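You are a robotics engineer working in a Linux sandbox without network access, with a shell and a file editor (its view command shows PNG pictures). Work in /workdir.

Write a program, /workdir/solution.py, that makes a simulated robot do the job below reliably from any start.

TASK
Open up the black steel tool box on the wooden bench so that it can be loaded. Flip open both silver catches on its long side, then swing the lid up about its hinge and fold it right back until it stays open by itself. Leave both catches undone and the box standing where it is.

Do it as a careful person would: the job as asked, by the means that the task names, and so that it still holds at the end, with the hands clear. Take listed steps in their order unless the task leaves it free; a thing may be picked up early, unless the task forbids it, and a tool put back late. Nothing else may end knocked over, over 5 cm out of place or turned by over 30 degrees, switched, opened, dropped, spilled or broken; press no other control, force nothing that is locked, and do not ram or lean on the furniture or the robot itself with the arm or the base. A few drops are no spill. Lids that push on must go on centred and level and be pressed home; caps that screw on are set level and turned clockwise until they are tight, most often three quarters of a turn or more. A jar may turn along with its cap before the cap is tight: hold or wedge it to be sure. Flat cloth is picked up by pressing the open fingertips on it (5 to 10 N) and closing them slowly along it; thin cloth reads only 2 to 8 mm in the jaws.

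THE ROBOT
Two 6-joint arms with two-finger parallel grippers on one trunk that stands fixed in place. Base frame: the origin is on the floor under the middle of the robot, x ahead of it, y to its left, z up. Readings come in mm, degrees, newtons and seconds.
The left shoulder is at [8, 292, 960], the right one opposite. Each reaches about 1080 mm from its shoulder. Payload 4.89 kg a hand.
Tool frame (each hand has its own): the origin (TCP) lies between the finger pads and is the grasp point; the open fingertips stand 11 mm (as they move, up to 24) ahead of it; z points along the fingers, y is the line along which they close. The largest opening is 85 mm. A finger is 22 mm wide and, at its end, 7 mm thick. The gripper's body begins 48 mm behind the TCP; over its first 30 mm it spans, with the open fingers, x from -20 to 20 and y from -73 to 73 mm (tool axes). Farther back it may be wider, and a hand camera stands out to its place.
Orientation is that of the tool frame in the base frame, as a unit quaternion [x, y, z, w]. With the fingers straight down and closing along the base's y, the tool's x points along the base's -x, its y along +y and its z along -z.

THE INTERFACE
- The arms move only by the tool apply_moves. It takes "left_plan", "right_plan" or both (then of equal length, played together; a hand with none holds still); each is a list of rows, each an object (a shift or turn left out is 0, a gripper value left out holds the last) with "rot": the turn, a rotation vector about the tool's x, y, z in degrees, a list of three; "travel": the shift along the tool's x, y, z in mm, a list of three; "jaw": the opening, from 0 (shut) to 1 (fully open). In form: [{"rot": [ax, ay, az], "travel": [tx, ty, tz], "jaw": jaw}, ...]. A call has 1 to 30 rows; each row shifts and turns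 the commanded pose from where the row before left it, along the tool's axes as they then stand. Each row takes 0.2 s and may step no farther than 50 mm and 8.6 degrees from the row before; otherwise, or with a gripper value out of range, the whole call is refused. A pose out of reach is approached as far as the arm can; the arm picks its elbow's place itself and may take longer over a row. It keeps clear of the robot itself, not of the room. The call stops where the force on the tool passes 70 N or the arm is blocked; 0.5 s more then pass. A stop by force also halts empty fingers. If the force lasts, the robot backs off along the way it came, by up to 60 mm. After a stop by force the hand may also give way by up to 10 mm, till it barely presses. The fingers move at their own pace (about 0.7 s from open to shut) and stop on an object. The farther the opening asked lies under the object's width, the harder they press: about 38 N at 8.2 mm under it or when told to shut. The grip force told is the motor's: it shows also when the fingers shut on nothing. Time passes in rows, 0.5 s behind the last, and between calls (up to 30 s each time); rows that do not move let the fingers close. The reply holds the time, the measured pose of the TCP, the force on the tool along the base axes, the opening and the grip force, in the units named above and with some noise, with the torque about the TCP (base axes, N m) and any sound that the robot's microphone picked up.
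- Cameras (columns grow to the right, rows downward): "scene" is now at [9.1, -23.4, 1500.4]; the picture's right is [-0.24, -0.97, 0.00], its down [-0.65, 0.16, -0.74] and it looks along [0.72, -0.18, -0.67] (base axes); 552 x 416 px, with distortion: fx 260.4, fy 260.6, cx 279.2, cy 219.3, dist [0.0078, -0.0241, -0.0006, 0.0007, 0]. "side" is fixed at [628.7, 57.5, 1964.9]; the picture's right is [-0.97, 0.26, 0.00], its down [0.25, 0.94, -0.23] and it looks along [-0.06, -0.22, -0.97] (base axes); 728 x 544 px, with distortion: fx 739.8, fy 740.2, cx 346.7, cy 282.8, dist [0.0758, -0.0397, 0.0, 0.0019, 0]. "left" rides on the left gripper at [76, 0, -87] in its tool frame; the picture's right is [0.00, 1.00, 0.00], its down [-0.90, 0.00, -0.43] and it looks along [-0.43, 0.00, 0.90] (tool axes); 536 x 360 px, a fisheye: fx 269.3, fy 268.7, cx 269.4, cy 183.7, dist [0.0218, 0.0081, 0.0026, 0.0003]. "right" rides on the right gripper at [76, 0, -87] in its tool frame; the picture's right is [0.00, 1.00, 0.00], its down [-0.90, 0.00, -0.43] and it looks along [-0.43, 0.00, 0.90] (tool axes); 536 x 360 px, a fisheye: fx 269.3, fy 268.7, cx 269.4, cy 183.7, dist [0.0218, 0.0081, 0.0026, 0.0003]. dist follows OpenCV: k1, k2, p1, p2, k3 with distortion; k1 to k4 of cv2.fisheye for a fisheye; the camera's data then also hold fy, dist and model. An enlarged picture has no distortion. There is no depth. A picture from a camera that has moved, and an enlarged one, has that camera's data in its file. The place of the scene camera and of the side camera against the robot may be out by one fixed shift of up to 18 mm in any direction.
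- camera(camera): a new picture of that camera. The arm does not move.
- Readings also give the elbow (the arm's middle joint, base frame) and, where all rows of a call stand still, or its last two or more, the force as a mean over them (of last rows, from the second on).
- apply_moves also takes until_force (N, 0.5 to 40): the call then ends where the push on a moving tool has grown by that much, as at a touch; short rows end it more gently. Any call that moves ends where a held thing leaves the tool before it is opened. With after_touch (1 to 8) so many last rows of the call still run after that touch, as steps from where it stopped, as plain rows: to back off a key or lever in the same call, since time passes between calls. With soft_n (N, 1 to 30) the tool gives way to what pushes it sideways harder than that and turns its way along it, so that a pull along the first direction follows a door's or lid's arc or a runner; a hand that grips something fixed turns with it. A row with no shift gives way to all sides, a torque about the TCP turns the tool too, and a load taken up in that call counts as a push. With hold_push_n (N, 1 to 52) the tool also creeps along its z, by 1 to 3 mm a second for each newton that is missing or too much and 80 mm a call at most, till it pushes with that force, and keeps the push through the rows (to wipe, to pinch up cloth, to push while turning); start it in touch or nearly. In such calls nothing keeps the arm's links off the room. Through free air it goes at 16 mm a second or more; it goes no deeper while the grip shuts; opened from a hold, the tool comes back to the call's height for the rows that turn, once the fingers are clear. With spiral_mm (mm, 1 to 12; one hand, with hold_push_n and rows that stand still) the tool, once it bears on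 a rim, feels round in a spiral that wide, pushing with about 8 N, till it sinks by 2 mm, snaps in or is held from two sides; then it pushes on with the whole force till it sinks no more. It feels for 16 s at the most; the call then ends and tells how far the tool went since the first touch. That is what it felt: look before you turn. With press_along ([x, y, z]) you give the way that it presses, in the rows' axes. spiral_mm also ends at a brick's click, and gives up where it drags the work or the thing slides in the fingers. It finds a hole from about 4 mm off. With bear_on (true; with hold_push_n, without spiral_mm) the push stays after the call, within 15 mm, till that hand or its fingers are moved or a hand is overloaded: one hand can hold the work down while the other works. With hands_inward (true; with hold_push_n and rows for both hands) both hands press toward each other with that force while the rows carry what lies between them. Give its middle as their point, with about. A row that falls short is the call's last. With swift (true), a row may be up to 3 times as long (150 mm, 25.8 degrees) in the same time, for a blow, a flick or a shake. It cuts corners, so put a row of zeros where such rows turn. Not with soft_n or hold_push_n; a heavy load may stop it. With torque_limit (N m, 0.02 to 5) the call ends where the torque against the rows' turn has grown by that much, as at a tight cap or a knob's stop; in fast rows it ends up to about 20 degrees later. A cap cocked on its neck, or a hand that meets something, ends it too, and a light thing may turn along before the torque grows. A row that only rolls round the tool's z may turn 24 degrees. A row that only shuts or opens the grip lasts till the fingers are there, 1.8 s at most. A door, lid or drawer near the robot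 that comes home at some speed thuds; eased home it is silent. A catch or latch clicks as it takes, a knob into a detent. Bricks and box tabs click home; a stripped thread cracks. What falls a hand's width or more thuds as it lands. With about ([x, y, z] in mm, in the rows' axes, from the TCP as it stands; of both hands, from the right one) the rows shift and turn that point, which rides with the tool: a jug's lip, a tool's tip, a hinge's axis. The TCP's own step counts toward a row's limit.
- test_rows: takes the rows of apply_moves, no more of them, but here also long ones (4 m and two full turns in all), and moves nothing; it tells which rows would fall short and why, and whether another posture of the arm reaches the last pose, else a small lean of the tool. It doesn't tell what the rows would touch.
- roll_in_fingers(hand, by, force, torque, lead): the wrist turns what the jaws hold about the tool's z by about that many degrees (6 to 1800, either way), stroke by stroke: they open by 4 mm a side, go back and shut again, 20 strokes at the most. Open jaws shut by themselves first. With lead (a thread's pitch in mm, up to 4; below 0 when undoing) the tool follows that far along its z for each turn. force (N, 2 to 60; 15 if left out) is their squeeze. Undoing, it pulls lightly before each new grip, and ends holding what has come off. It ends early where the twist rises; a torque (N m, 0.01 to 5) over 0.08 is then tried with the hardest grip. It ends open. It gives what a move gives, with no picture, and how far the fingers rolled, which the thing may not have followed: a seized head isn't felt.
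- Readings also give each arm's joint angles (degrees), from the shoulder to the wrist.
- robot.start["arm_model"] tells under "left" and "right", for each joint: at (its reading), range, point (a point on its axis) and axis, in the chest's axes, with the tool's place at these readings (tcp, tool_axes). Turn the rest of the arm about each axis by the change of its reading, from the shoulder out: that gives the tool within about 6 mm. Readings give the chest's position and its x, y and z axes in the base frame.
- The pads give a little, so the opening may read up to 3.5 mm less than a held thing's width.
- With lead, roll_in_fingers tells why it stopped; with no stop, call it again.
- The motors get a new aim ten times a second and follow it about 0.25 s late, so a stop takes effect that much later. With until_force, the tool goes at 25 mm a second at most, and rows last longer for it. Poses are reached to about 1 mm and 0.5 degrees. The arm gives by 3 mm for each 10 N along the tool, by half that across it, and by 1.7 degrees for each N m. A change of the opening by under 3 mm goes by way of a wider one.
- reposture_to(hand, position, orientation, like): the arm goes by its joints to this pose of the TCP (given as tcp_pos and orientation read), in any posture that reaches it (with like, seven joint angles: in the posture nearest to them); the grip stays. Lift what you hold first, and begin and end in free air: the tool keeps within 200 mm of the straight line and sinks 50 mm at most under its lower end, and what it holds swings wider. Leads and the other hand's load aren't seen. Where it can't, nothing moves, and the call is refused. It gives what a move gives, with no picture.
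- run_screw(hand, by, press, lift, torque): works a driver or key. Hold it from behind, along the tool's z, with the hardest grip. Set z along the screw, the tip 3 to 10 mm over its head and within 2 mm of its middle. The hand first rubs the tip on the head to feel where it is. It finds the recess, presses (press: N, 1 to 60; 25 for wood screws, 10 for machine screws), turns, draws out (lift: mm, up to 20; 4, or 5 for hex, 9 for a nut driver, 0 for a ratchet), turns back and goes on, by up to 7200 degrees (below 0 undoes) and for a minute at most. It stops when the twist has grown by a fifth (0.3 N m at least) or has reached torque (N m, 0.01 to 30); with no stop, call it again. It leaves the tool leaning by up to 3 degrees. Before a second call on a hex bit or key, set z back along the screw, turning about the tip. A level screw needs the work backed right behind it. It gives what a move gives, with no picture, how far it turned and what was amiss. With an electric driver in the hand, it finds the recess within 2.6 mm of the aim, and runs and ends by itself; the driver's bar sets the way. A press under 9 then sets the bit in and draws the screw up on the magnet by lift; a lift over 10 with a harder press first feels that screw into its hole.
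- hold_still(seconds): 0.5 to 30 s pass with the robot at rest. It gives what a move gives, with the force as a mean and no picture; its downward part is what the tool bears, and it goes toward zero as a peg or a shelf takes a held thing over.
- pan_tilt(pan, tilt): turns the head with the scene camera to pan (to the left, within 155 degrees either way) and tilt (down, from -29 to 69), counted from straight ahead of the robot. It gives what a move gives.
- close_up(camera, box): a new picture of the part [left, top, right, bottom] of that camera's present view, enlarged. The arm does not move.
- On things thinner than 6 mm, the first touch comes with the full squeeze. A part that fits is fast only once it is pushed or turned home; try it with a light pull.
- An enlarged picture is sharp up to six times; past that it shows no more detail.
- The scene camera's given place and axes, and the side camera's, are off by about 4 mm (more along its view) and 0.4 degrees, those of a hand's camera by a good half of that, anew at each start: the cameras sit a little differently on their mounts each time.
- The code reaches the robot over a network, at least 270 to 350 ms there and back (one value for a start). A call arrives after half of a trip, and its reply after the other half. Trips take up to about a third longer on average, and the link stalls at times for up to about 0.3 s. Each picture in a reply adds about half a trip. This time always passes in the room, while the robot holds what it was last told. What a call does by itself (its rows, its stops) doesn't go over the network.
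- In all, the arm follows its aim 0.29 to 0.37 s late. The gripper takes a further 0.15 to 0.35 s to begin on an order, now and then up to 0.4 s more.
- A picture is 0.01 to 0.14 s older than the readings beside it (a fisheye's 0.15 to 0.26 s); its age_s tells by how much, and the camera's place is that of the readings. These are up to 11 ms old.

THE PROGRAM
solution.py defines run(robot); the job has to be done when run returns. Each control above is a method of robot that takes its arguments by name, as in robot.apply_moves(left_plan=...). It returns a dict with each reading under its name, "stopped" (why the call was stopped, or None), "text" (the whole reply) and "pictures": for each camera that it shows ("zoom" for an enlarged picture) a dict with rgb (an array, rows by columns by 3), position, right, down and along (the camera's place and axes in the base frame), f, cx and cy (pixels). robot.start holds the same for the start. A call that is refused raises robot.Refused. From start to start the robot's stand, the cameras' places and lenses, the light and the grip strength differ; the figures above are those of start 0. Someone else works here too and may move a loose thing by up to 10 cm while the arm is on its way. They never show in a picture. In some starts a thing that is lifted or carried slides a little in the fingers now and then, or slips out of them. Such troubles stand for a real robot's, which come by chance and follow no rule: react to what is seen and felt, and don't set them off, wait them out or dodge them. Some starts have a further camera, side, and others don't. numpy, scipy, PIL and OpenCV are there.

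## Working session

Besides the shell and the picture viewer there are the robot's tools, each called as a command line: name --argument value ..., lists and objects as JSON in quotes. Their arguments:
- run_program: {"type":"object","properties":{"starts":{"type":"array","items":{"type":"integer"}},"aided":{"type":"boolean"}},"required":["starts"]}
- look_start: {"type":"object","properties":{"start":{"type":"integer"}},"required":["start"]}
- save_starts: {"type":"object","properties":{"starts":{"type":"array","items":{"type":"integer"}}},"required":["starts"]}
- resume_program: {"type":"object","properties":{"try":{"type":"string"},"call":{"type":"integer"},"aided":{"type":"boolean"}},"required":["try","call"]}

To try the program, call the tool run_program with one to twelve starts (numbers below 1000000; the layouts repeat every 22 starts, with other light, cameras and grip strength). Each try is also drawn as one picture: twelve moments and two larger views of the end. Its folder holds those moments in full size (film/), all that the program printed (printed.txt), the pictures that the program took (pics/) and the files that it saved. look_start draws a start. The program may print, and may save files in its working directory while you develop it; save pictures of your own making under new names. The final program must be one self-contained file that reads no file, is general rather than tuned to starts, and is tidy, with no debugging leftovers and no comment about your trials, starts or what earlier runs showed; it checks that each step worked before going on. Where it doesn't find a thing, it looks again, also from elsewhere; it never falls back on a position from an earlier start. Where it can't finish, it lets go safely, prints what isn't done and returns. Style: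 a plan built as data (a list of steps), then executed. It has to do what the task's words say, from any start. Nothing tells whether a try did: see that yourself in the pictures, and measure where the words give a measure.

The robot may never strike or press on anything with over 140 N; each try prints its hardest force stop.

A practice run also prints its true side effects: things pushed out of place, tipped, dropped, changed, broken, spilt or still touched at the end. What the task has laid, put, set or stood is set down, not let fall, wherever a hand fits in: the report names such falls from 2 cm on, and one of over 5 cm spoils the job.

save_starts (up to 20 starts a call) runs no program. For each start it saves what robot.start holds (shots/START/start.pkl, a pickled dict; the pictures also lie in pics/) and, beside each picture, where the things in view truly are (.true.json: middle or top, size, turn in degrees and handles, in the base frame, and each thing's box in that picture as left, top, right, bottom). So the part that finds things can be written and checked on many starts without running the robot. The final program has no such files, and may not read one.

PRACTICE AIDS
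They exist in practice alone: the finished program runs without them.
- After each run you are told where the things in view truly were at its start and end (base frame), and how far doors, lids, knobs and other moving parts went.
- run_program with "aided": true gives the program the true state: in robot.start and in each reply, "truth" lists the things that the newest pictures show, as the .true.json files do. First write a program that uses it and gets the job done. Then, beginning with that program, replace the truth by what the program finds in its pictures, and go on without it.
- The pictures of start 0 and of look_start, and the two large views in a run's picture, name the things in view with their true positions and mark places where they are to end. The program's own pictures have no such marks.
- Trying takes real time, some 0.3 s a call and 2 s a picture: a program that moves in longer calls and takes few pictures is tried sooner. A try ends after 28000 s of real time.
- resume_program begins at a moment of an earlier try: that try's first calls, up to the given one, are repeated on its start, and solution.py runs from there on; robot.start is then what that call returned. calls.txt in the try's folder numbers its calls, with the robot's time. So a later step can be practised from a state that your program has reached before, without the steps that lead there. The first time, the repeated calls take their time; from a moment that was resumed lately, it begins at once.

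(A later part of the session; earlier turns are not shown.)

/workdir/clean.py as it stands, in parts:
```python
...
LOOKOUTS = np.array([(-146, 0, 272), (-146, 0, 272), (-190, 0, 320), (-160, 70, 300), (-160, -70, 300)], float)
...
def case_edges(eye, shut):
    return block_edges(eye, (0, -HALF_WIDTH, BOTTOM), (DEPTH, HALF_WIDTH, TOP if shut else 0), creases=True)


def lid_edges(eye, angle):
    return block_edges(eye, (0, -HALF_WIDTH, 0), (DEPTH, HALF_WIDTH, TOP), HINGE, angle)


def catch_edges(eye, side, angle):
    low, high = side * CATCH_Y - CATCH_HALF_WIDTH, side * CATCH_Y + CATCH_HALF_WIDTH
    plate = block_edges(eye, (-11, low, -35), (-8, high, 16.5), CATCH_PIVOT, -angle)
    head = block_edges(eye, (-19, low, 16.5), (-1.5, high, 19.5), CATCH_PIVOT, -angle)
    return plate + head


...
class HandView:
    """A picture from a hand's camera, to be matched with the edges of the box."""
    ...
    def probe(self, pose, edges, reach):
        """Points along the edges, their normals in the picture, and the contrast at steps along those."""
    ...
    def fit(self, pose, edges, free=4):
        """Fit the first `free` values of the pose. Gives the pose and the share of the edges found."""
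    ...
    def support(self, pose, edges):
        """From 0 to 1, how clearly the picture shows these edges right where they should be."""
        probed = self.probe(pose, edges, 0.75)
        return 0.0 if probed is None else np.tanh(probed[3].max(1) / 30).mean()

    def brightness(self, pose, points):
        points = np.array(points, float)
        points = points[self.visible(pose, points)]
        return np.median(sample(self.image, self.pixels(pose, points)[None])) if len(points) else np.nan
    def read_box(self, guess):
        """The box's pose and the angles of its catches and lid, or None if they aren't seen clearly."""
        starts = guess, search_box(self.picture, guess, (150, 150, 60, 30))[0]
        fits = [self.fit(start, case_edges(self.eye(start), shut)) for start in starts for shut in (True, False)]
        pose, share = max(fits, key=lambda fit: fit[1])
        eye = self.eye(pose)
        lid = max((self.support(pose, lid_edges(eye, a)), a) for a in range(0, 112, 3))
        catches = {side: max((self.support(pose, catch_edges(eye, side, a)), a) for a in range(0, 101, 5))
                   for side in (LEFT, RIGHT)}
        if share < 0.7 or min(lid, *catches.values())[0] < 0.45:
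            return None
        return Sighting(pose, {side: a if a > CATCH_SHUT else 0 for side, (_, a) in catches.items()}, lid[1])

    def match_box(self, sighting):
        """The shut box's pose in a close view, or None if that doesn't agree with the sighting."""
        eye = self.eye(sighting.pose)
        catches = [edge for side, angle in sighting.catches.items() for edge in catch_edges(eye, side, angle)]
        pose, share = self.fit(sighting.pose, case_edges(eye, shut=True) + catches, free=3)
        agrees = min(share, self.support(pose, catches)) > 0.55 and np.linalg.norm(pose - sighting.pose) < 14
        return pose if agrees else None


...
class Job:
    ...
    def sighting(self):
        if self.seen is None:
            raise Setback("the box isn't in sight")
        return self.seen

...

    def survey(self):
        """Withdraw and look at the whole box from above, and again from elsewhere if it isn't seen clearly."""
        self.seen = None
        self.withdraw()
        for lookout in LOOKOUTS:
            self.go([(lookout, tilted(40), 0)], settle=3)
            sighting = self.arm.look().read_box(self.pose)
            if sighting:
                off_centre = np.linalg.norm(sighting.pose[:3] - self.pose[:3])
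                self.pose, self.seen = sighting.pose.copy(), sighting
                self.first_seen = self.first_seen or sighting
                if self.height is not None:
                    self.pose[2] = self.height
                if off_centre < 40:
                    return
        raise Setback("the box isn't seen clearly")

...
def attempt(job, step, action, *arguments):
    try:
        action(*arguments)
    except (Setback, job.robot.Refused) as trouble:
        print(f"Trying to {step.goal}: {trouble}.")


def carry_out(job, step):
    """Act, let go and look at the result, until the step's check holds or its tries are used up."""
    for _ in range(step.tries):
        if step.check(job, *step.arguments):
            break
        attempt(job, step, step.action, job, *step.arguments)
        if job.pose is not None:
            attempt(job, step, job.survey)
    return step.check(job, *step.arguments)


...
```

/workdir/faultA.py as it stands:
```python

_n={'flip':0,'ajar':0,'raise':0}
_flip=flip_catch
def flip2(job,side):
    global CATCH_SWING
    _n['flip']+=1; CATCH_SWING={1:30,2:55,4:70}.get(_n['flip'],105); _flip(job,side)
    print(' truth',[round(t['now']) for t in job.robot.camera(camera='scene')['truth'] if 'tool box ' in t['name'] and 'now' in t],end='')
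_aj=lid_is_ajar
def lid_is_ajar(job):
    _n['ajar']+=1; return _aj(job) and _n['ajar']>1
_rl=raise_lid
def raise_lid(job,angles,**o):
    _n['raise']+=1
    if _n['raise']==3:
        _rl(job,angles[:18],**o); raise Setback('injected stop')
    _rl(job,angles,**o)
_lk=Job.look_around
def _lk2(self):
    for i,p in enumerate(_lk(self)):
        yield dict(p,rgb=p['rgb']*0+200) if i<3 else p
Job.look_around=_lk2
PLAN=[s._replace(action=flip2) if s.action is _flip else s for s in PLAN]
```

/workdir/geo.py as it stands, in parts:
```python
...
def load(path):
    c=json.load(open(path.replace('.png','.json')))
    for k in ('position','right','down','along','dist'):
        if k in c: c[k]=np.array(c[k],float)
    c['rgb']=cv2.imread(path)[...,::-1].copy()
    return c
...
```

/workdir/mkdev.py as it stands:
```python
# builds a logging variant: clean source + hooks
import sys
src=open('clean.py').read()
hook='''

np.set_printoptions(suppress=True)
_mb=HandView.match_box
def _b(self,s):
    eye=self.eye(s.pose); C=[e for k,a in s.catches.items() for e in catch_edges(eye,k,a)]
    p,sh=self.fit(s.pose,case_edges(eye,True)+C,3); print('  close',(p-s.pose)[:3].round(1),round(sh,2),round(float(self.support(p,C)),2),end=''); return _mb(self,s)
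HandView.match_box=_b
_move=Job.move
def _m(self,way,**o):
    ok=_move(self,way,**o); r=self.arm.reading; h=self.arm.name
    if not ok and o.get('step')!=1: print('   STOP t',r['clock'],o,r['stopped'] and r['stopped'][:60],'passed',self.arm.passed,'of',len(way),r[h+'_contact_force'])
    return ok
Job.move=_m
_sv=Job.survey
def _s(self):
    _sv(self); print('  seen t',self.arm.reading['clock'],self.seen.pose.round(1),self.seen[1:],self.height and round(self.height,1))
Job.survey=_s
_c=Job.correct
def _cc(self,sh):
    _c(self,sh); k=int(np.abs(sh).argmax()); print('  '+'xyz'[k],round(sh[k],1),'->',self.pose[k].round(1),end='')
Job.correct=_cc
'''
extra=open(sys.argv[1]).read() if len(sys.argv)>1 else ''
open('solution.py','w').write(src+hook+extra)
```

```bash
cd /workdir && cp clean.py clean_v1.py && python3 - <<'EOF'
s=open('clean.py').read()
def rep(a,b):
    global s
    assert s.count(a)==1,a
    s=s.replace(a,b)
rep('''        """From 0 to 1, how clearly the picture shows these edges right where they should be."""
        probed = self.probe(pose, edges, 0.75)
        return 0.0 if probed is None else np.tanh(probed[3].max(1) / 30).mean()
''','''        """From 0 to 1, how clearly the picture shows these edges right where they should be.

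        The mean is geometric, so that a strong edge can't make up for a missing one.
        """
        probed = self.probe(pose, edges, 0.75)
        return 0.0 if probed is None else np.exp(np.log(np.tanh(probed[3].max(1) / 30) + 1e-3).mean())
''')
rep("min(lid, *catches.values())[0] < 0.45:","min(lid, *catches.values())[0] < 0.3:")
rep("agrees = min(share, self.support(pose, catches)) > 0.55 and np.linalg.norm(pose - sighting.pose) < 14",
    "agrees = share > 0.55 and self.support(pose, catches) > 0.45 and np.linalg.norm(pose - sighting.pose) < 14")
rep('''    def survey(self):
''','''    def survey(self, first_lookout):
''')
rep("for lookout in LOOKOUTS:","for lookout in np.roll(LOOKOUTS, -first_lookout, axis=0):")
rep("    for _ in range(step.tries):\n","    for number in range(step.tries):\n")
rep("attempt(job, step, job.survey)","attempt(job, step, job.survey, number)")
open('clean.py','w').write(s)
m=open('mkdev.py').read()
m=m.replace("def _s(self):\n    _sv(self);","def _s(self,n):\n    _sv(self,n);")
open('mkdev.py','w').write(m)
EOF
diff clean_v1.py clean.py; awk 'length>120' clean.py
cat > faultD.py <<'EOF'

_rb=HandView.read_box
def _rb2(self,g):
    s=_rb(self,g)
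    if s is None: print('  UNREAD',end='')
    else:
        eye=self.eye(s.pose); print('  sup',[round(float(self.support(s.pose,catch_edges(eye,k,a))),2) for k,a in s.catches.items()],round(float(self.support(s.pose,lid_edges(eye,s.lid))),2),round(float(self.fit(s.pose,case_edges(eye,s.lid<10))[1]),2),end='')
    return s
HandView.read_box=_rb2
_run=run
def run(robot):
    global LOOKOUTS
    k=2+int(robot.start['pictures']['scene']['rgb'].astype(int).sum())%3
    print('lookout',LOOKOUTS[k]); LOOKOUTS=LOOKOUTS[[k]*3]; _run(robot)
EOF
python3 mkdev.py faultD.py && python3 -c "
import pickle
for n in range(0,12):
    s=pickle.load(open(f'shots/{n}/start.pkl','rb')); print(n, 2+int(s['pictures']['scene']['rgb'].astype(int).sum())%3)"
```

```text
287c287,290
<         """From 0 to 1, how clearly the picture shows these edges right where they should be."""
---
>         """From 0 to 1, how clearly the picture shows these edges right where they should be.
> 
>         The mean is geometric, so that a strong edge can't make up for a missing one.
>         """
289c292
<         return 0.0 if probed is None else np.tanh(probed[3].max(1) / 30).mean()
---
>         return 0.0 if probed is None else np.exp(np.log(np.tanh(probed[3].max(1) / 30) + 1e-3).mean())
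305c308
<         if share < 0.7 or min(lid, *catches.values())[0] < 0.45:
---
>         if share < 0.7 or min(lid, *catches.values())[0] < 0.3:
314c317
<         agrees = min(share, self.support(pose, catches)) > 0.55 and np.linalg.norm(pose - sighting.pose) < 14
---
>         agrees = share > 0.55 and self.support(pose, catches) > 0.45 and np.linalg.norm(pose - sighting.pose) < 14
447c450
<     def survey(self):
---
>     def survey(self, first_lookout):
451c454
<         for lookout in LOOKOUTS:
---
>         for lookout in np.roll(LOOKOUTS, -first_lookout, axis=0):
627c630
<     for _ in range(step.tries):
---
>     for number in range(step.tries):
632c635
<             attempt(job, step, job.survey)
---
>             attempt(job, step, job.survey, number)
0 4
1 2
2 2
3 4
4 4
5 4
6 3
7 4
8 3
9 2
10 2
11 2
```

run_program --starts '[0,1,2,3,4,5,103,201]' --aided true

```text
start 0: the program ran to its end; ended at 162 s after 54 calls; force stops 0; side effects: none; picture: runs/019_start0/film.png
truly, at the start (base frame, mm): left tool box catch middle [640.0, 60.0, 973.0], turned to 0.2 degrees (shut 0.0, open 100.0); right tool box catch middle [640.0, -160.0, 973.0], turned to 0.2 degrees (shut 0.0, open 100.0); tool box lid middle [748.0, -50.0, 1009.0], turned to -0.0 degrees (shut 0.0, open 105.0)
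truly, at the end (base frame, mm): left tool box catch middle [617.0, 61.0, 931.0], turned to 100.0 degrees (shut 0.0, open 100.0); right tool box catch middle [617.0, -159.0, 931.0], turned to 99.8 degrees (shut 0.0, open 100.0); tool box lid middle [914.0, -50.0, 1064.0], turned to 105.0 degrees (shut 0.0, open 105.0)
truly, parts that move: left tool box catch turns from 0 (shut) to 100 (open) degrees: 0.2 at the start, 0 to 100 on the way, 100 at the end; right tool box catch turns from 0 (shut) to 100 (open) degrees: 0.2 at the start, 0 to 99.8 on the way, 99.8 at the end; tool box lid turns from 0 (shut) to 105 (open) degrees: -0 at the start, -0 to 105 on the way, 105 at the end; parts scale tare button slides from 0 (shut) to 2 (open) mm: -0 at the start, -0 to -0 on the way, -0 at the end; degreaser spray trigger turns from 0 (shut) to 20 (open) degrees: -0 at the start, -0 to -0 on the way, -0 at the end
lookout [-160.  -70.  300.]
  sup [0.97, 0.89] 0.73 0.96  seen t 5.5 [651.4 -50.8 974.3   0.1] ({1: 0, -1: 0}, 0) None
  sup [0.95, 0.8] 0.79 0.9  seen t 21.4 [651.3 -50.8 974.    0.1] ({1: 0, -1: 0}, 0) 973.0
  close [0.3 1.7 0.4] 0.72 0.7  x -2.3 -> 649.3  y -0.7 -> -49.8  sup [0.8, 0.86] 0.74 0.91  seen t 61.6 [651.5 -50.5 974.5  -0. ] ({1: 100, -1: 0}, 0) 973.0
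  close [-1.1  1.6 -0.3] 0.85 0.74  x -1.4 -> 649.1  y -0.4 -> -49.4  sup [0.8, 0.83] 0.75 0.9  seen t 102.2 [651.5 -50.4 974.5  -0. ] ({1: 100, -1: 100}, 0) 973.0
  close [-1.9 -1.4  0. ] 0.83 0.83  x -1.3 -> 650.2  z 0.0 -> 973.0  sup [0.8, 0.86] 0.83 0.92  seen t 161.1 [652.6 -51.4 969.6   0.4] ({1: 95, -1: 100}, 108) 973.0
Both catches are undone and the lid stands open.

start 1: the program ran to its end; ended at 167 s after 54 calls; force stops 0; side effects: none; picture: runs/019_start1/film.png
truly, at the start (base frame, mm): left tool box catch middle [590.0, 160.0, 973.0], turned to 0.2 degrees (shut 0.0, open 100.0); right tool box catch middle [590.0, -60.0, 973.0], turned to 0.2 degrees (shut 0.0, open 100.0); tool box lid middle [698.0, 50.0, 1009.0], turned to -0.0 degrees (shut 0.0, open 105.0)
truly, at the end (base frame, mm): left tool box catch middle [567.0, 160.0, 931.0], turned to 100.0 degrees (shut 0.0, open 100.0); right tool box catch middle [567.0, -60.0, 931.0], turned to 100.0 degrees (shut 0.0, open 100.0); tool box lid middle [864.0, 50.0, 1064.0], turned to 105.0 degrees (shut 0.0, open 105.0)
truly, parts that move: left tool box catch turns from 0 (shut) to 100 (open) degrees: 0.2 at the start, 0.2 to 100 on the way, 100 at the end; right tool box catch turns from 0 (shut) to 100 (open) degrees: 0.2 at the start, 0.1 to 100 on the way, 100 at the end; tool box lid turns from 0 (shut) to 105 (open) degrees: -0 at the start, -0 to 105 on the way, 105 at the end; parts scale tare button slides from 0 (shut) to 2 (open) mm: -0 at the start, -0 to -0 on the way, -0 at the end; degreaser spray trigger turns from 0 (shut) to 20 (open) degrees: -0 at the start, -0 to -0 on the way, -0 at the end
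lookout [-190.    0.  320.]
  sup [0.85, 0.8] 0.71 0.9  seen t 5.7 [600.   44.3 973.8   0.2] ({1: 0, -1: 0}, 0) None
  sup [0.9, 0.8] 0.72 0.92  seen t 22.3 [599.8  44.4 973.9   0.2] ({1: 0, -1: 0}, 0) 973.3
  close [0.4 1.6 0.6] 0.82 0.77  x -0.8 -> 599.5  y 4.1 -> 50.1  sup [0.81, 0.77] 0.71 0.94  seen t 64.4 [600.2  44.2 974.2   0.2] ({1: 100, -1: 0}, 0) 973.3
  close [-0.5  2.3 -0.5] 0.7 0.8  x -1.4 -> 598.4  y 3.9 -> 50.4  sup [0.83, 0.76] 0.72 0.85  seen t 105.8 [600.4  44.6 974.1   0.2] ({1: 100, -1: 100}, 0) 973.3
  close [-3.2  7.6  4.2] 0.9 0.68  x -0.5 -> 599.9  z 0.0 -> 973.3  sup [0.86, 0.75] 0.77 0.92  seen t 165.9 [601.2  44.2 970.7   0.2] ({1: 100, -1: 100}, 108) 973.3
Both catches are undone and the lid stands open.

start 2: the program ran to its end; ended at 164 s after 54 calls; force stops 0; side effects: none; picture: runs/019_start2/film.png
truly, at the start (base frame, mm): left tool box catch middle [590.0, 110.0, 973.0], turned to 0.2 degrees (shut 0.0, open 100.0); right tool box catch middle [590.0, -110.0, 973.0], turned to 0.2 degrees (shut 0.0, open 100.0); tool box lid middle [698.0, 0.0, 1009.0], turned to -0.0 degrees (shut 0.0, open 105.0)
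truly, at the end (base frame, mm): left tool box catch middle [567.0, 110.0, 931.0], turned to 100.0 degrees (shut 0.0, open 100.0); right tool box catch middle [567.0, -110.0, 932.0], turned to 99.0 degrees (shut 0.0, open 100.0); tool box lid middle [864.0, 0.0, 1064.0], turned to 105.0 degrees (shut 0.0, open 105.0)
truly, parts that move: left tool box catch turns from 0 (shut) to 100 (open) degrees: 0.2 at the start, 0.2 to 100 on the way, 100 at the end; right tool box catch turns from 0 (shut) to 100 (open) degrees: 0.2 at the start, 0 to 99 on the way, 99 at the end; tool box lid turns from 0 (shut) to 105 (open) degrees: -0 at the start, -0 to 105 on the way, 105 at the end; parts scale tare button slides from 0 (shut) to 2 (open) mm: -0 at the start, -0 to -0 on the way, -0 at the end; degreaser spray trigger turns from 0 (shut) to 20 (open) degrees: -0 at the start, -0 to -0 on the way, -0 at the end
lookout [-190.    0.  320.]
  sup [0.81, 0.76] 0.61 0.89  seen t 5.5 [604.3  -2.  972.9   0.3] ({1: 0, -1: 0}, 0) None
  sup [0.85, 0.79] 0.58 0.89  seen t 21.9 [604.   -2.3 972.7   0.4] ({1: 0, -1: 0}, 0) 972.9
  close [-2.1  2.8 -0.5] 0.83 0.81  x -2.4 -> 599.6  y -0.3 -> 0.2  sup [0.76, 0.77] 0.59 0.87  seen t 63.5 [604.5  -2.3 973.    0.4] ({1: 100, -1: 0}, 0) 972.9
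  close [-2.8  3.1 -0.2] 0.73 0.72  x -3.5 -> 598.2  y -0.1 -> 0.6  sup [0.78, 0.66] 0.61 0.87  seen t 104.3 [604.4  -2.  972.7   0.3] ({1: 100, -1: 100}, 0) 972.9
  close [-2.  -1.   1.7] 0.84 0.83  x -4.5 -> 599.9  z 0.2 -> 973.1  sup [0.78, 0.63] 0.81 0.94  seen t 163.9 [604.9  -2.  969.    0.2] ({1: 100, -1: 100}, 108) 972.9
Both catches are undone and the lid stands open.

start 3: the program ran to its end; ended at 160 s after 54 calls; force stops 0; side effects: none; picture: runs/019_start3/film.png
truly, at the start (base frame, mm): left tool box catch middle [640.0, 60.0, 973.0], turned to 0.2 degrees (shut 0.0, open 100.0); right tool box catch middle [640.0, -160.0, 973.0], turned to 0.2 degrees (shut 0.0, open 100.0); tool box lid middle [748.0, -50.0, 1009.0], turned to -0.0 degrees (shut 0.0, open 105.0)
truly, at the end (base frame, mm): left tool box catch middle [617.0, 60.0, 931.0], turned to 99.5 degrees (shut 0.0, open 100.0); right tool box catch middle [617.0, -160.0, 931.0], turned to 99.9 degrees (shut 0.0, open 100.0); tool box lid middle [914.0, -50.0, 1064.0], turned to 105.0 degrees (shut 0.0, open 105.0)
truly, parts that move: left tool box catch turns from 0 (shut) to 100 (open) degrees: 0.2 at the start, 0.2 to 99.5 on the way, 99.5 at the end; right tool box catch turns from 0 (shut) to 100 (open) degrees: 0.2 at the start, 0 to 99.9 on the way, 99.9 at the end; tool box lid turns from 0 (shut) to 105 (open) degrees: -0 at the start, -0 to 105 on the way, 105 at the end; parts scale tare button slides from 0 (shut) to 2 (open) mm: -0 at the start, -0 to -0 on the way, -0 at the end; degreaser spray trigger turns from 0 (shut) to 20 (open) degrees: -0 at the start, -0 to -0 on the way, -0 at the end
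lookout [-160.  -70.  300.]
  sup [0.97, 0.84] 0.68 0.95  seen t 5.7 [650.3 -47.8 971.9  -0.1] ({1: 0, -1: 0}, 0) None
  sup [0.95, 0.85] 0.72 0.9  seen t 21.1 [650.3 -48.2 971.    0. ] ({1: 0, -1: 0}, 0) 973.3
  close [-0.2 -0.3 -0.1] 0.78 0.75  x -0.8 -> 649.3  y -1.6 -> -50.1  sup [0.83, 0.85] 0.69 0.89  seen t 61.6 [650.7 -48.1 971.2   0. ] ({1: 95, -1: 0}, 0) 973.3
  close [-1.4 -0.6  0.8] 0.75 0.7  x -0.2 -> 649.1  y -1.0 -> -49.7  sup [0.81, 0.82] 0.68 0.89  seen t 101.0 [650.8 -48.3 971.9   0.1] ({1: 95, -1: 100}, 0) 973.3
  close [ 0.4 -0.5  3.8] 0.84 0.69  x -0.9 -> 649.9  z -0.2 -> 973.1  sup [0.81, 0.79] 0.8 0.88  seen t 159.8 [651.6 -48.8 966.7   0.3] ({1: 100, -1: 100}, 108) 973.3
Both catches are undone and the lid stands open.

start 4: the program ran to its end; ended at 166 s after 54 calls; force stops 0; side effects: none; picture: runs/019_start4/film.png
truly, at the start (base frame, mm): left tool box catch middle [590.0, 160.0, 973.0], turned to 0.2 degrees (shut 0.0, open 100.0); right tool box catch middle [590.0, -60.0, 973.0], turned to 0.2 degrees (shut 0.0, open 100.0); tool box lid middle [698.0, 50.0, 1009.0], turned to -0.0 degrees (shut 0.0, open 105.0)
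truly, at the end (base frame, mm): left tool box catch middle [567.0, 160.0, 932.0], turned to 99.2 degrees (shut 0.0, open 100.0); right tool box catch middle [567.0, -60.0, 931.0], turned to 99.7 degrees (shut 0.0, open 100.0); tool box lid middle [864.0, 50.0, 1064.0], turned to 105.0 degrees (shut 0.0, open 105.0)
truly, parts that move: left tool box catch turns from 0 (shut) to 100 (open) degrees: 0.2 at the start, 0.2 to 99.2 on the way, 99.2 at the end; right tool box catch turns from 0 (shut) to 100 (open) degrees: 0.2 at the start, 0.1 to 99.7 on the way, 99.7 at the end; tool box lid turns from 0 (shut) to 105 (open) degrees: -0 at the start, -0 to 105 on the way, 105 at the end; parts scale tare button slides from 0 (shut) to 2 (open) mm: -0 at the start, -0 to -0 on the way, -0 at the end
lookout [-160.  -70.  300.]
  sup [0.94, 0.83] 0.72 0.96  seen t 5.9 [599.6  50.5 974.1  -0.1] ({1: 0, -1: 0}, 0) None
  sup [0.9, 0.81] 0.71 0.9  seen t 22.4 [599.4  50.5 973.9  -0.1] ({1: 0, -1: 0}, 0) 973.1
  close [-0.7 -0.   0.1] 0.86 0.79  x 0.4 -> 599.0  y -0.5 -> 50.0  sup [0.72, 0.82] 0.72 0.86  seen t 63.7 [599.3  51.  974.   -0.2] ({1: 100, -1: 0}, 0) 973.1
  close [-0.2 -0.2  1.1] 0.76 0.7  x 0.3 -> 599.3  y -0.4 -> 50.3  sup [0.77, 0.8] 0.72 0.91  seen t 105.1 [599.4  50.9 973.9  -0.1] ({1: 100, -1: 100}, 0) 973.1
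  close [-2.8  0.1 -0.5] 0.89 0.77  x 0.4 -> 599.8  z 0.0 -> 973.1  sup [0.81, 0.85] 0.84 0.89  seen t 165.2 [600.2  50.6 969.7   0.1] ({1: 100, -1: 95}, 108) 973.1
Both catches are undone and the lid stands open.

start 5: the program ran to its end; ended at 173 s after 54 calls; force stops 0; side effects: none; picture: runs/019_start5/film.png
truly, at the start (base frame, mm): left tool box catch middle [590.0, 110.0, 973.0], turned to 0.2 degrees (shut 0.0, open 100.0); right tool box catch middle [590.0, -110.0, 973.0], turned to 0.2 degrees (shut 0.0, open 100.0); tool box lid middle [698.0, 0.0, 1009.0], turned to -0.0 degrees (shut 0.0, open 105.0)
truly, at the end (base frame, mm): left tool box catch middle [567.0, 110.0, 932.0], turned to 98.3 degrees (shut 0.0, open 100.0); right tool box catch middle [567.0, -110.0, 931.0], turned to 100.0 degrees (shut 0.0, open 100.0); tool box lid middle [864.0, 0.0, 1064.0], turned to 105.0 degrees (shut 0.0, open 105.0)
truly, parts that move: left tool box catch turns from 0 (shut) to 100 (open) degrees: 0.2 at the start, 0 to 98.3 on the way, 98.3 at the end; right tool box catch turns from 0 (shut) to 100 (open) degrees: 0.2 at the start, 0.1 to 100 on the way, 100 at the end; tool box lid turns from 0 (shut) to 105 (open) degrees: -0 at the start, -0 to 105 on the way, 105 at the end; parts scale tare button slides from 0 (shut) to 2 (open) mm: -0 at the start, -0 to -0 on the way, -0 at the end; degreaser spray trigger turns from 0 (shut) to 20 (open) degrees: -0 at the start, -0 to -0 on the way, -0 at the end
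lookout [-190.    0.  320.]
  sup [0.88, 0.81] 0.66 0.95  seen t 5.6 [598.1  -1.  974.1   0.3] ({1: 0, -1: 0}, 0) None
  sup [0.81, 0.81] 0.7 0.9  seen t 22.5 [598.3  -1.1 973.9   0.3] ({1: 0, -1: 0}, 0) 972.9
  close [-0.4  1.3  1.4] 0.8 0.78  x 1.6 -> 599.5  y -0.1 -> 0.0  sup [0.85, 0.8] 0.74 0.91  seen t 66.1 [598.4  -0.8 973.8   0.2] ({1: 95, -1: 0}, 0) 972.9
  close [-0.4  1.4  2.3] 0.77 0.73  x 0.9 -> 598.9  y -0.2 -> 0.5  sup [0.82, 0.61] 0.72 0.92  seen t 109.8 [598.1  -1.2 973.7   0.5] ({1: 95, -1: 100}, 0) 972.9
  close [-0.2 -0.7  1.6] 0.76 0.86  x 1.6 -> 599.8  z 0.4 -> 973.4  sup [0.85, 0.6] 0.86 0.95  seen t 172.1 [599.3  -1.1 970.2   0.2] ({1: 100, -1: 95}, 108) 972.9
Both catches are undone and the lid stands open.

start 103: the program ran to its end; ended at 163 s after 54 calls; force stops 0; side effects: none; picture: runs/019_start103/film.png
truly, at the start (base frame, mm): left tool box catch middle [590.0, 110.0, 973.0], turned to 0.2 degrees (shut 0.0, open 100.0); right tool box catch middle [590.0, -110.0, 973.0], turned to 0.2 degrees (shut 0.0, open 100.0); tool box lid middle [698.0, 0.0, 1009.0], turned to -0.0 degrees (shut 0.0, open 105.0)
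truly, at the end (base frame, mm): left tool box catch middle [568.0, 109.0, 931.0], turned to 100.0 degrees (shut 0.0, open 100.0); right tool box catch middle [568.0, -111.0, 933.0], turned to 97.1 degrees (shut 0.0, open 100.0); tool box lid middle [865.0, 0.0, 1064.0], turned to 105.0 degrees (shut 0.0, open 105.0)
truly, parts that move: left tool box catch turns from 0 (shut) to 100 (open) degrees: 0.2 at the start, 0 to 100 on the way, 100 at the end; right tool box catch turns from 0 (shut) to 100 (open) degrees: 0.2 at the start, 0.1 to 97.1 on the way, 97.1 at the end; tool box lid turns from 0 (shut) to 105 (open) degrees: -0 at the start, -0 to 105 on the way, 105 at the end; parts scale tare button slides from 0 (shut) to 2 (open) mm: -0 at the start, -0 to -0 on the way, -0 at the end
lookout [-160.  -70.  300.]
  sup [0.88, 0.69] 0.57 0.92  seen t 5.8 [609.4  -3.8 970.   -0.2] ({1: 0, -1: 0}, 0) None
  sup [0.92, 0.74] 0.64 0.95  seen t 21.3 [610.   -3.5 969.6  -0.2] ({1: 0, -1: 0}, 0) 973.1
  close [-4.4  0.8 -2.8] 0.82 0.71  x -6.9 -> 598.7  y 2.6 -> -0.0  sup [0.78, 0.79] 0.62 0.97  seen t 62.9 [611.   -3.8 969.4  -0.2] ({1: 100, -1: 0}, 0) 973.1
  close [-4.   1.3 -2.7] 0.8 0.77  x -7.0 -> 600.0  y 2.6 -> 0.1  sup [0.79, 0.74] 0.62 0.94  seen t 103.9 [612.   -4.  969.8  -0.1] ({1: 100, -1: 100}, 0) 973.1
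  close [-2.5  5.2  4.7] 0.88 0.6  x -10.4 -> 601.6  z 0.0 -> 973.1  sup [0.81, 0.77] 0.78 0.96  seen t 162.5 [612.3  -4.8 964.9   0. ] ({1: 100, -1: 95}, 108) 973.1
Both catches are undone and the lid stands open.

start 201: the program ran to its end; ended at 164 s after 54 calls; force stops 0; side effects: none; picture: runs/019_start201/film.png
truly, at the start (base frame, mm): left tool box catch middle [640.0, 60.0, 973.0], turned to 0.2 degrees (shut 0.0, open 100.0); right tool box catch middle [640.0, -160.0, 973.0], turned to 0.2 degrees (shut 0.0, open 100.0); tool box lid middle [748.0, -50.0, 1009.0], turned to -0.0 degrees (shut 0.0, open 105.0)
truly, at the end (base frame, mm): left tool box catch middle [617.0, 61.0, 931.0], turned to 100.0 degrees (shut 0.0, open 100.0); right tool box catch middle [617.0, -159.0, 931.0], turned to 100.0 degrees (shut 0.0, open 100.0); tool box lid middle [914.0, -50.0, 1064.0], turned to 105.0 degrees (shut 0.0, open 105.0)
truly, parts that move: left tool box catch turns from 0 (shut) to 100 (open) degrees: 0.2 at the start, 0 to 100 on the way, 100 at the end; right tool box catch turns from 0 (shut) to 100 (open) degrees: 0.2 at the start, 0 to 100 on the way, 100 at the end; tool box lid turns from 0 (shut) to 105 (open) degrees: -0 at the start, -0 to 105 on the way, 105 at the end; parts scale tare button slides from 0 (shut) to 2 (open) mm: -0 at the start, -0 to -0 on the way, -0 at the end; degreaser spray trigger turns from 0 (shut) to 20 (open) degrees: -0 at the start, -0 to -0 on the way, -0 at the end
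lookout [-160.  -70.  300.]
  sup [0.91, 0.78] 0.64 0.95  seen t 5.8 [655.4 -51.  971.8  -0. ] ({1: 0, -1: 0}, 0) None
  sup [0.93, 0.8] 0.66 0.9  seen t 22.0 [654.8 -50.9 971.6  -0.1] ({1: 0, -1: 0}, 0) 973.1
  close [-1.5  0.8 -0.6] 0.75 0.71  x -4.4 -> 648.9  y 0.1 -> -50.0  sup [0.75, 0.8] 0.65 0.92  seen t 62.6 [655.6 -50.8 972.2   0. ] ({1: 100, -1: 0}, 0) 973.1
  close [-2.   1.2 -1.1] 0.78 0.69  x -4.3 -> 649.3  y 0.2 -> -49.4  sup [0.77, 0.79] 0.66 0.91  seen t 103.2 [656.  -50.5 971.7  -0.1] ({1: 100, -1: 100}, 0) 973.1
  close [-3.5 -0.3  1.6] 0.89 0.85  x -5.8 -> 650.2  z 0.1 -> 973.2  sup [0.79, 0.79] 0.73 0.91  seen t 163.0 [656.4 -51.3 967.5   0.1] ({1: 100, -1: 100}, 108) 973.1
Both catches are undone and the lid stands open.
```

run_program --starts '[6,8]' --aided true

```text
start 6: the program ran to its end; ended at 167 s after 54 calls; force stops 0; side effects: none; picture: runs/020_start6/film.png
truly, at the start (base frame, mm): left tool box catch middle [640.0, 60.0, 973.0], turned to 0.2 degrees (shut 0.0, open 100.0); right tool box catch middle [640.0, -160.0, 973.0], turned to 0.2 degrees (shut 0.0, open 100.0); tool box lid middle [748.0, -50.0, 1009.0], turned to -0.0 degrees (shut 0.0, open 105.0)
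truly, at the end (base frame, mm): left tool box catch middle [617.0, 60.0, 931.0], turned to 100.0 degrees (shut 0.0, open 100.0); right tool box catch middle [617.0, -160.0, 931.0], turned to 100.0 degrees (shut 0.0, open 100.0); tool box lid middle [914.0, -50.0, 1064.0], turned to 105.0 degrees (shut 0.0, open 105.0)
truly, parts that move: left tool box catch turns from 0 (shut) to 100 (open) degrees: 0.2 at the start, 0 to 100 on the way, 100 at the end; right tool box catch turns from 0 (shut) to 100 (open) degrees: 0.2 at the start, 0 to 100 on the way, 100 at the end; tool box lid turns from 0 (shut) to 105 (open) degrees: -0 at the start, -0 to 105 on the way, 105 at the end; parts scale tare button slides from 0 (shut) to 2 (open) mm: -0 at the start, -0 to -0 on the way, -0 at the end; degreaser spray trigger turns from 0 (shut) to 20 (open) degrees: -0 at the start, -0 to -0 on the way, -0 at the end
lookout [-160.   70.  300.]
  sup [0.84, 0.79] 0.72 0.96  seen t 6.1 [650.2 -50.6 972.7   0.1] ({1: 0, -1: 0}, 0) None
  sup [0.73, 0.82] 0.74 0.99  seen t 22.3 [649.7 -50.7 972.5   0.1] ({1: 0, -1: 0}, 0) 973.0
  close [0.3 1.  0.3] 0.79 0.77  x -0.6 -> 649.4  y -0.1 -> -49.8  sup [0.84, 0.8] 0.73 1.0  seen t 63.7 [649.9 -50.2 972.7   0.1] ({1: 100, -1: 0}, 0) 973.0
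  close [ 0.7  0.6 -0.2] 0.74 0.73  x -1.5 -> 649.1  y -0.1 -> -49.7  sup [0.83, 0.72] 0.76 0.96  seen t 105.8 [650.3 -50.5 972.8   0.3] ({1: 100, -1: 100}, 0) 973.0
  close [-0.4 -0.6  2.3] 0.82 0.72  x -0.1 -> 650.3  z 0.2 -> 973.2  sup [0.89, 0.77] 0.91 0.96  seen t 166.4 [650.9 -50.5 969.1  -0. ] ({1: 100, -1: 100}, 108) 973.0
Both catches are undone and the lid stands open.

start 8: the program ran to its end; ended at 170 s after 54 calls; force stops 0; side effects: none; picture: runs/020_start8/film.png
truly, at the start (base frame, mm): left tool box catch middle [590.0, 110.0, 973.0], turned to 0.2 degrees (shut 0.0, open 100.0); right tool box catch middle [590.0, -110.0, 973.0], turned to 0.2 degrees (shut 0.0, open 100.0); tool box lid middle [698.0, 0.0, 1009.0], turned to -0.0 degrees (shut 0.0, open 105.0)
truly, at the end (base frame, mm): left tool box catch middle [567.0, 111.0, 931.0], turned to 100.0 degrees (shut 0.0, open 100.0); right tool box catch middle [567.0, -109.0, 931.0], turned to 100.0 degrees (shut 0.0, open 100.0); tool box lid middle [864.0, 0.0, 1064.0], turned to 105.0 degrees (shut 0.0, open 105.0)
truly, parts that move: left tool box catch turns from 0 (shut) to 100 (open) degrees: 0.2 at the start, 0.2 to 100 on the way, 100 at the end; right tool box catch turns from 0 (shut) to 100 (open) degrees: 0.2 at the start, 0.1 to 100 on the way, 100 at the end; tool box lid turns from 0 (shut) to 105 (open) degrees: -0 at the start, -0 to 105 on the way, 105 at the end; parts scale tare button slides from 0 (shut) to 2 (open) mm: -0 at the start, -0 to -0 on the way, -0 at the end
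lookout [-160.   70.  300.]
  sup [0.8, 0.79] 0.64 0.96  seen t 5.6 [602.6  -0.9 971.8  -0.1] ({1: 0, -1: 0}, 0) None
  sup [0.79, 0.78] 0.66 0.99  seen t 22.2 [602.4  -1.2 972.1  -0. ] ({1: 0, -1: 0}, 0) 973.1
  close [-2.5  0.  -0.8] 0.9 0.8  x -0.8 -> 599.1  y 1.4 -> 0.3  sup [0.83, 0.76] 0.7 0.99  seen t 64.7 [602.5  -1.2 971.6   0. ] ({1: 100, -1: 0}, 0) 973.1
  close [-1.2  0.3  0.6] 0.75 0.68  x -2.3 -> 599.0  y 1.5 -> 0.6  sup [0.86, 0.77] 0.65 0.98  seen t 107.6 [602.6  -1.2 971.7   0.1] ({1: 100, -1: 100}, 0) 973.1
  close [-2.   3.4  3.2] 0.87 0.8  x -2.3 -> 600.3  z -0.0 -> 973.1  sup [0.89, 0.74] 0.75 0.9  seen t 169.7 [603.3  -1.1 967.4  -0. ] ({1: 100, -1: 100}, 102) 973.1
Both catches are undone and the lid stands open.
```

```bash
cd /workdir && python3 mkdev.py faultA.py && echo ready
```

```text
ready
```

run_program --starts '[2,3]' --aided true

```text
start 2: the program ran to its end; ended at 391 s after 145 calls; force stops 0; side effects: none; picture: runs/021_start2/film.png
truly, at the start (base frame, mm): left tool box catch middle [590.0, 110.0, 973.0], turned to 0.2 degrees (shut 0.0, open 100.0); right tool box catch middle [590.0, -110.0, 973.0], turned to 0.2 degrees (shut 0.0, open 100.0); tool box lid middle [698.0, 0.0, 1009.0], turned to -0.0 degrees (shut 0.0, open 105.0)
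truly, at the end (base frame, mm): left tool box catch middle [568.0, 110.0, 931.0], turned to 100.0 degrees (shut 0.0, open 100.0); right tool box catch middle [568.0, -110.0, 931.0], turned to 99.7 degrees (shut 0.0, open 100.0); tool box lid middle [864.0, 0.0, 1064.0], turned to 105.0 degrees (shut 0.0, open 105.0)
truly, parts that move: left tool box catch turns from 0 (shut) to 100 (open) degrees: 0.2 at the start, 0 to 100 on the way, 100 at the end; right tool box catch turns from 0 (shut) to 100 (open) degrees: 0.2 at the start, 0 to 99.7 on the way, 99.7 at the end; tool box lid turns from 0 (shut) to 105 (open) degrees: -0 at the start, -0 to 105 on the way, 105 at the end; parts scale tare button slides from 0 (shut) to 2 (open) mm: -0 at the start, -0 to -0 on the way, -0 at the end; degreaser spray trigger turns from 0 (shut) to 20 (open) degrees: -0 at the start, -0 to -0 on the way, -0 at the end
  seen t 24.4 [604.1  -1.7 973.2   0.3] ({1: 0, -1: 0}, 0) None
  seen t 39.9 [603.7  -1.5 973.5   0.4] ({1: 0, -1: 0}, 0) 972.9
  close [-2.1  2.  -1.1] 0.85 0.82  x -1.5 -> 600.1  y -0.1 -> 0.3 truth [29, 0, 0]  seen t 77.0 [604.   -1.4 973.3   0.3] ({1: 25, -1: 0}, 0) 972.9
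  close [-2.   2.1 -0.8] 0.77 0.6  x -2.1 -> 599.9  y -0.2 -> 0.5 truth [56, 0, 0]  seen t 114.8 [604.1  -1.3 973.5   0.3] ({1: 55, -1: 0}, 0) 972.9
  close [-2.   2.   0.5] 0.61 0.59  x -2.6 -> 599.5  y -0.1 -> 0.6 truth [100, 0, 0]  seen t 155.9 [604.3  -1.8 973.3   0.2] ({1: 100, -1: 0}, 0) 972.9
  close [-1.8  2.4 -1.9] 0.75 0.79  x -3.4 -> 599.1  y -0.1 -> 0.5 truth [100, 66, 0]  seen t 195.5 [604.2  -1.3 973.6   0.2] ({1: 100, -1: 70}, 0) 972.9
  close [-3.   1.8  0.2] 0.68 0.59  x -2.7 -> 598.6  y -0.0 -> 0.5 truth [100, 99, 0]  seen t 236.1 [604.6  -1.9 973.4   0.4] ({1: 100, -1: 100}, 0) 972.9
  close [-1.5 -0.7  1.3] 0.86 0.89  x -4.3 -> 600.3  z 0.3 -> 973.1Trying to fold the lid right back: the lid didn't come up with the fingers.
  seen t 277.2 [604.6  -1.6 973.8   0.4] ({1: 100, -1: 100}, 0) 972.9
  close [-1.8 -2.1  1.4] 0.82 0.77  x -4.4 -> 600.2  z 0.4 -> 973.3Trying to fold the lid right back: injected stop.
  seen t 331.9 [604.7  -1.4 973.7   0.3] ({1: 100, -1: 100}, 0) 972.9
  close [-1.9 -1.7  1.1] 0.86 0.88  x -4.3 -> 600.4  z 0.4 -> 973.3  seen t 390.7 [605.7  -2.2 968.5   0.2] ({1: 100, -1: 100}, 108) 972.9
Both catches are undone and the lid stands open.

start 3: the program ran to its end; ended at 386 s after 145 calls; force stops 0; side effects: none; picture: runs/021_start3/film.png
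truly, at the start (base frame, mm): left tool box catch middle [640.0, 60.0, 973.0], turned to 0.2 degrees (shut 0.0, open 100.0); right tool box catch middle [640.0, -160.0, 973.0], turned to 0.2 degrees (shut 0.0, open 100.0); tool box lid middle [748.0, -50.0, 1009.0], turned to -0.0 degrees (shut 0.0, open 105.0)
truly, at the end (base frame, mm): left tool box catch middle [618.0, 61.0, 931.0], turned to 100.0 degrees (shut 0.0, open 100.0); right tool box catch middle [617.0, -159.0, 931.0], turned to 100.0 degrees (shut 0.0, open 100.0); tool box lid middle [914.0, -50.0, 1064.0], turned to 105.0 degrees (shut 0.0, open 105.0)
truly, parts that move: left tool box catch turns from 0 (shut) to 100 (open) degrees: 0.2 at the start, 0.1 to 100 on the way, 100 at the end; right tool box catch turns from 0 (shut) to 100 (open) degrees: 0.2 at the start, 0 to 100 on the way, 100 at the end; tool box lid turns from 0 (shut) to 105 (open) degrees: -0 at the start, -0 to 105 on the way, 105 at the end; parts scale tare button slides from 0 (shut) to 2 (open) mm: -0 at the start, -0 to -0 on the way, -0 at the end; degreaser spray trigger turns from 0 (shut) to 20 (open) degrees: -0 at the start, -0 to -0 on the way, -0 at the end
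  seen t 23.4 [651.  -48.1 971.4  -0. ] ({1: 0, -1: 0}, 0) None
  seen t 38.2 [650.9 -48.4 971.6   0.1] ({1: 0, -1: 0}, 0) 973.1
  close [-0.7 -0.4 -1.3] 0.78 0.76  x -1.0 -> 649.2  y -1.1 -> -49.9 truth [29, 0, 0]  seen t 74.8 [650.9 -48.6 971.3   0.2] ({1: 25, -1: 0}, 0) 973.1
  close [-1.1 -0.8 -2.3] 0.8 0.64  x -0.7 -> 649.2  y -0.7 -> -50.1 truth [56, 0, 0]  seen t 112.4 [651.  -47.2 971.6  -0.1] ({1: 55, -1: 0}, 0) 973.1
  close [-0.9 -1.1 -1.6] 0.65 0.57  x -1.2 -> 649.0  y -1.1 -> -49.4 truth [100, 0, 0]  seen t 152.7 [651.4 -47.1 971.1  -0.1] ({1: 100, -1: 0}, 0) 973.1
  close [-1.8 -0.6  1.3] 0.68 0.74  x -0.1 -> 649.4  y -1.2 -> -48.9 truth [100, 64, 0]  seen t 191.8 [651.4 -47.5 971.6   0. ] ({1: 100, -1: 65}, 0) 973.1
  close [-1.7  0.2  0.7] 0.71 0.64  x -0.5 -> 649.2  y -1.5 -> -48.9 truth [100, 100, 0]  seen t 231.6 [651.5 -47.  971.3  -0. ] ({1: 100, -1: 100}, 0) 973.1
  close [-1.  -1.1  4.6] 0.9 0.88  x -1.0 -> 650.5  z 0.1 -> 973.1Trying to fold the lid right back: the lid didn't come up with the fingers.
  seen t 272.9 [651.9 -46.6 971.2  -0.2] ({1: 100, -1: 100}, 0) 973.1
  close [-1.9 -1.8  4.5] 0.88 0.87  x -1.4 -> 650.5  z 0.1 -> 973.1Trying to fold the lid right back: injected stop.
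  seen t 327.0 [651.8 -46.8 971.6  -0.1] ({1: 100, -1: 100}, 0) 973.1
  close [-0.9 -0.2  4.1] 0.91 0.92  x -1.3 -> 650.5  z 0.3 -> 973.4  seen t 385.5 [652.5 -47.7 966.8   0. ] ({1: 100, -1: 100}, 108) 973.1
Both catches are undone and the lid stands open.
```

```bash
cd /workdir && cp clean.py solution.py && cmp clean.py solution.py && grep -n -i -E "truth|open\(|pickle|imwrite|start[0-9]|debug" solution.py; python3 -m pyflakes solution.py 2>&1 | head; echo restored
```

```text
python3.13: No module named pyflakes
restored
```

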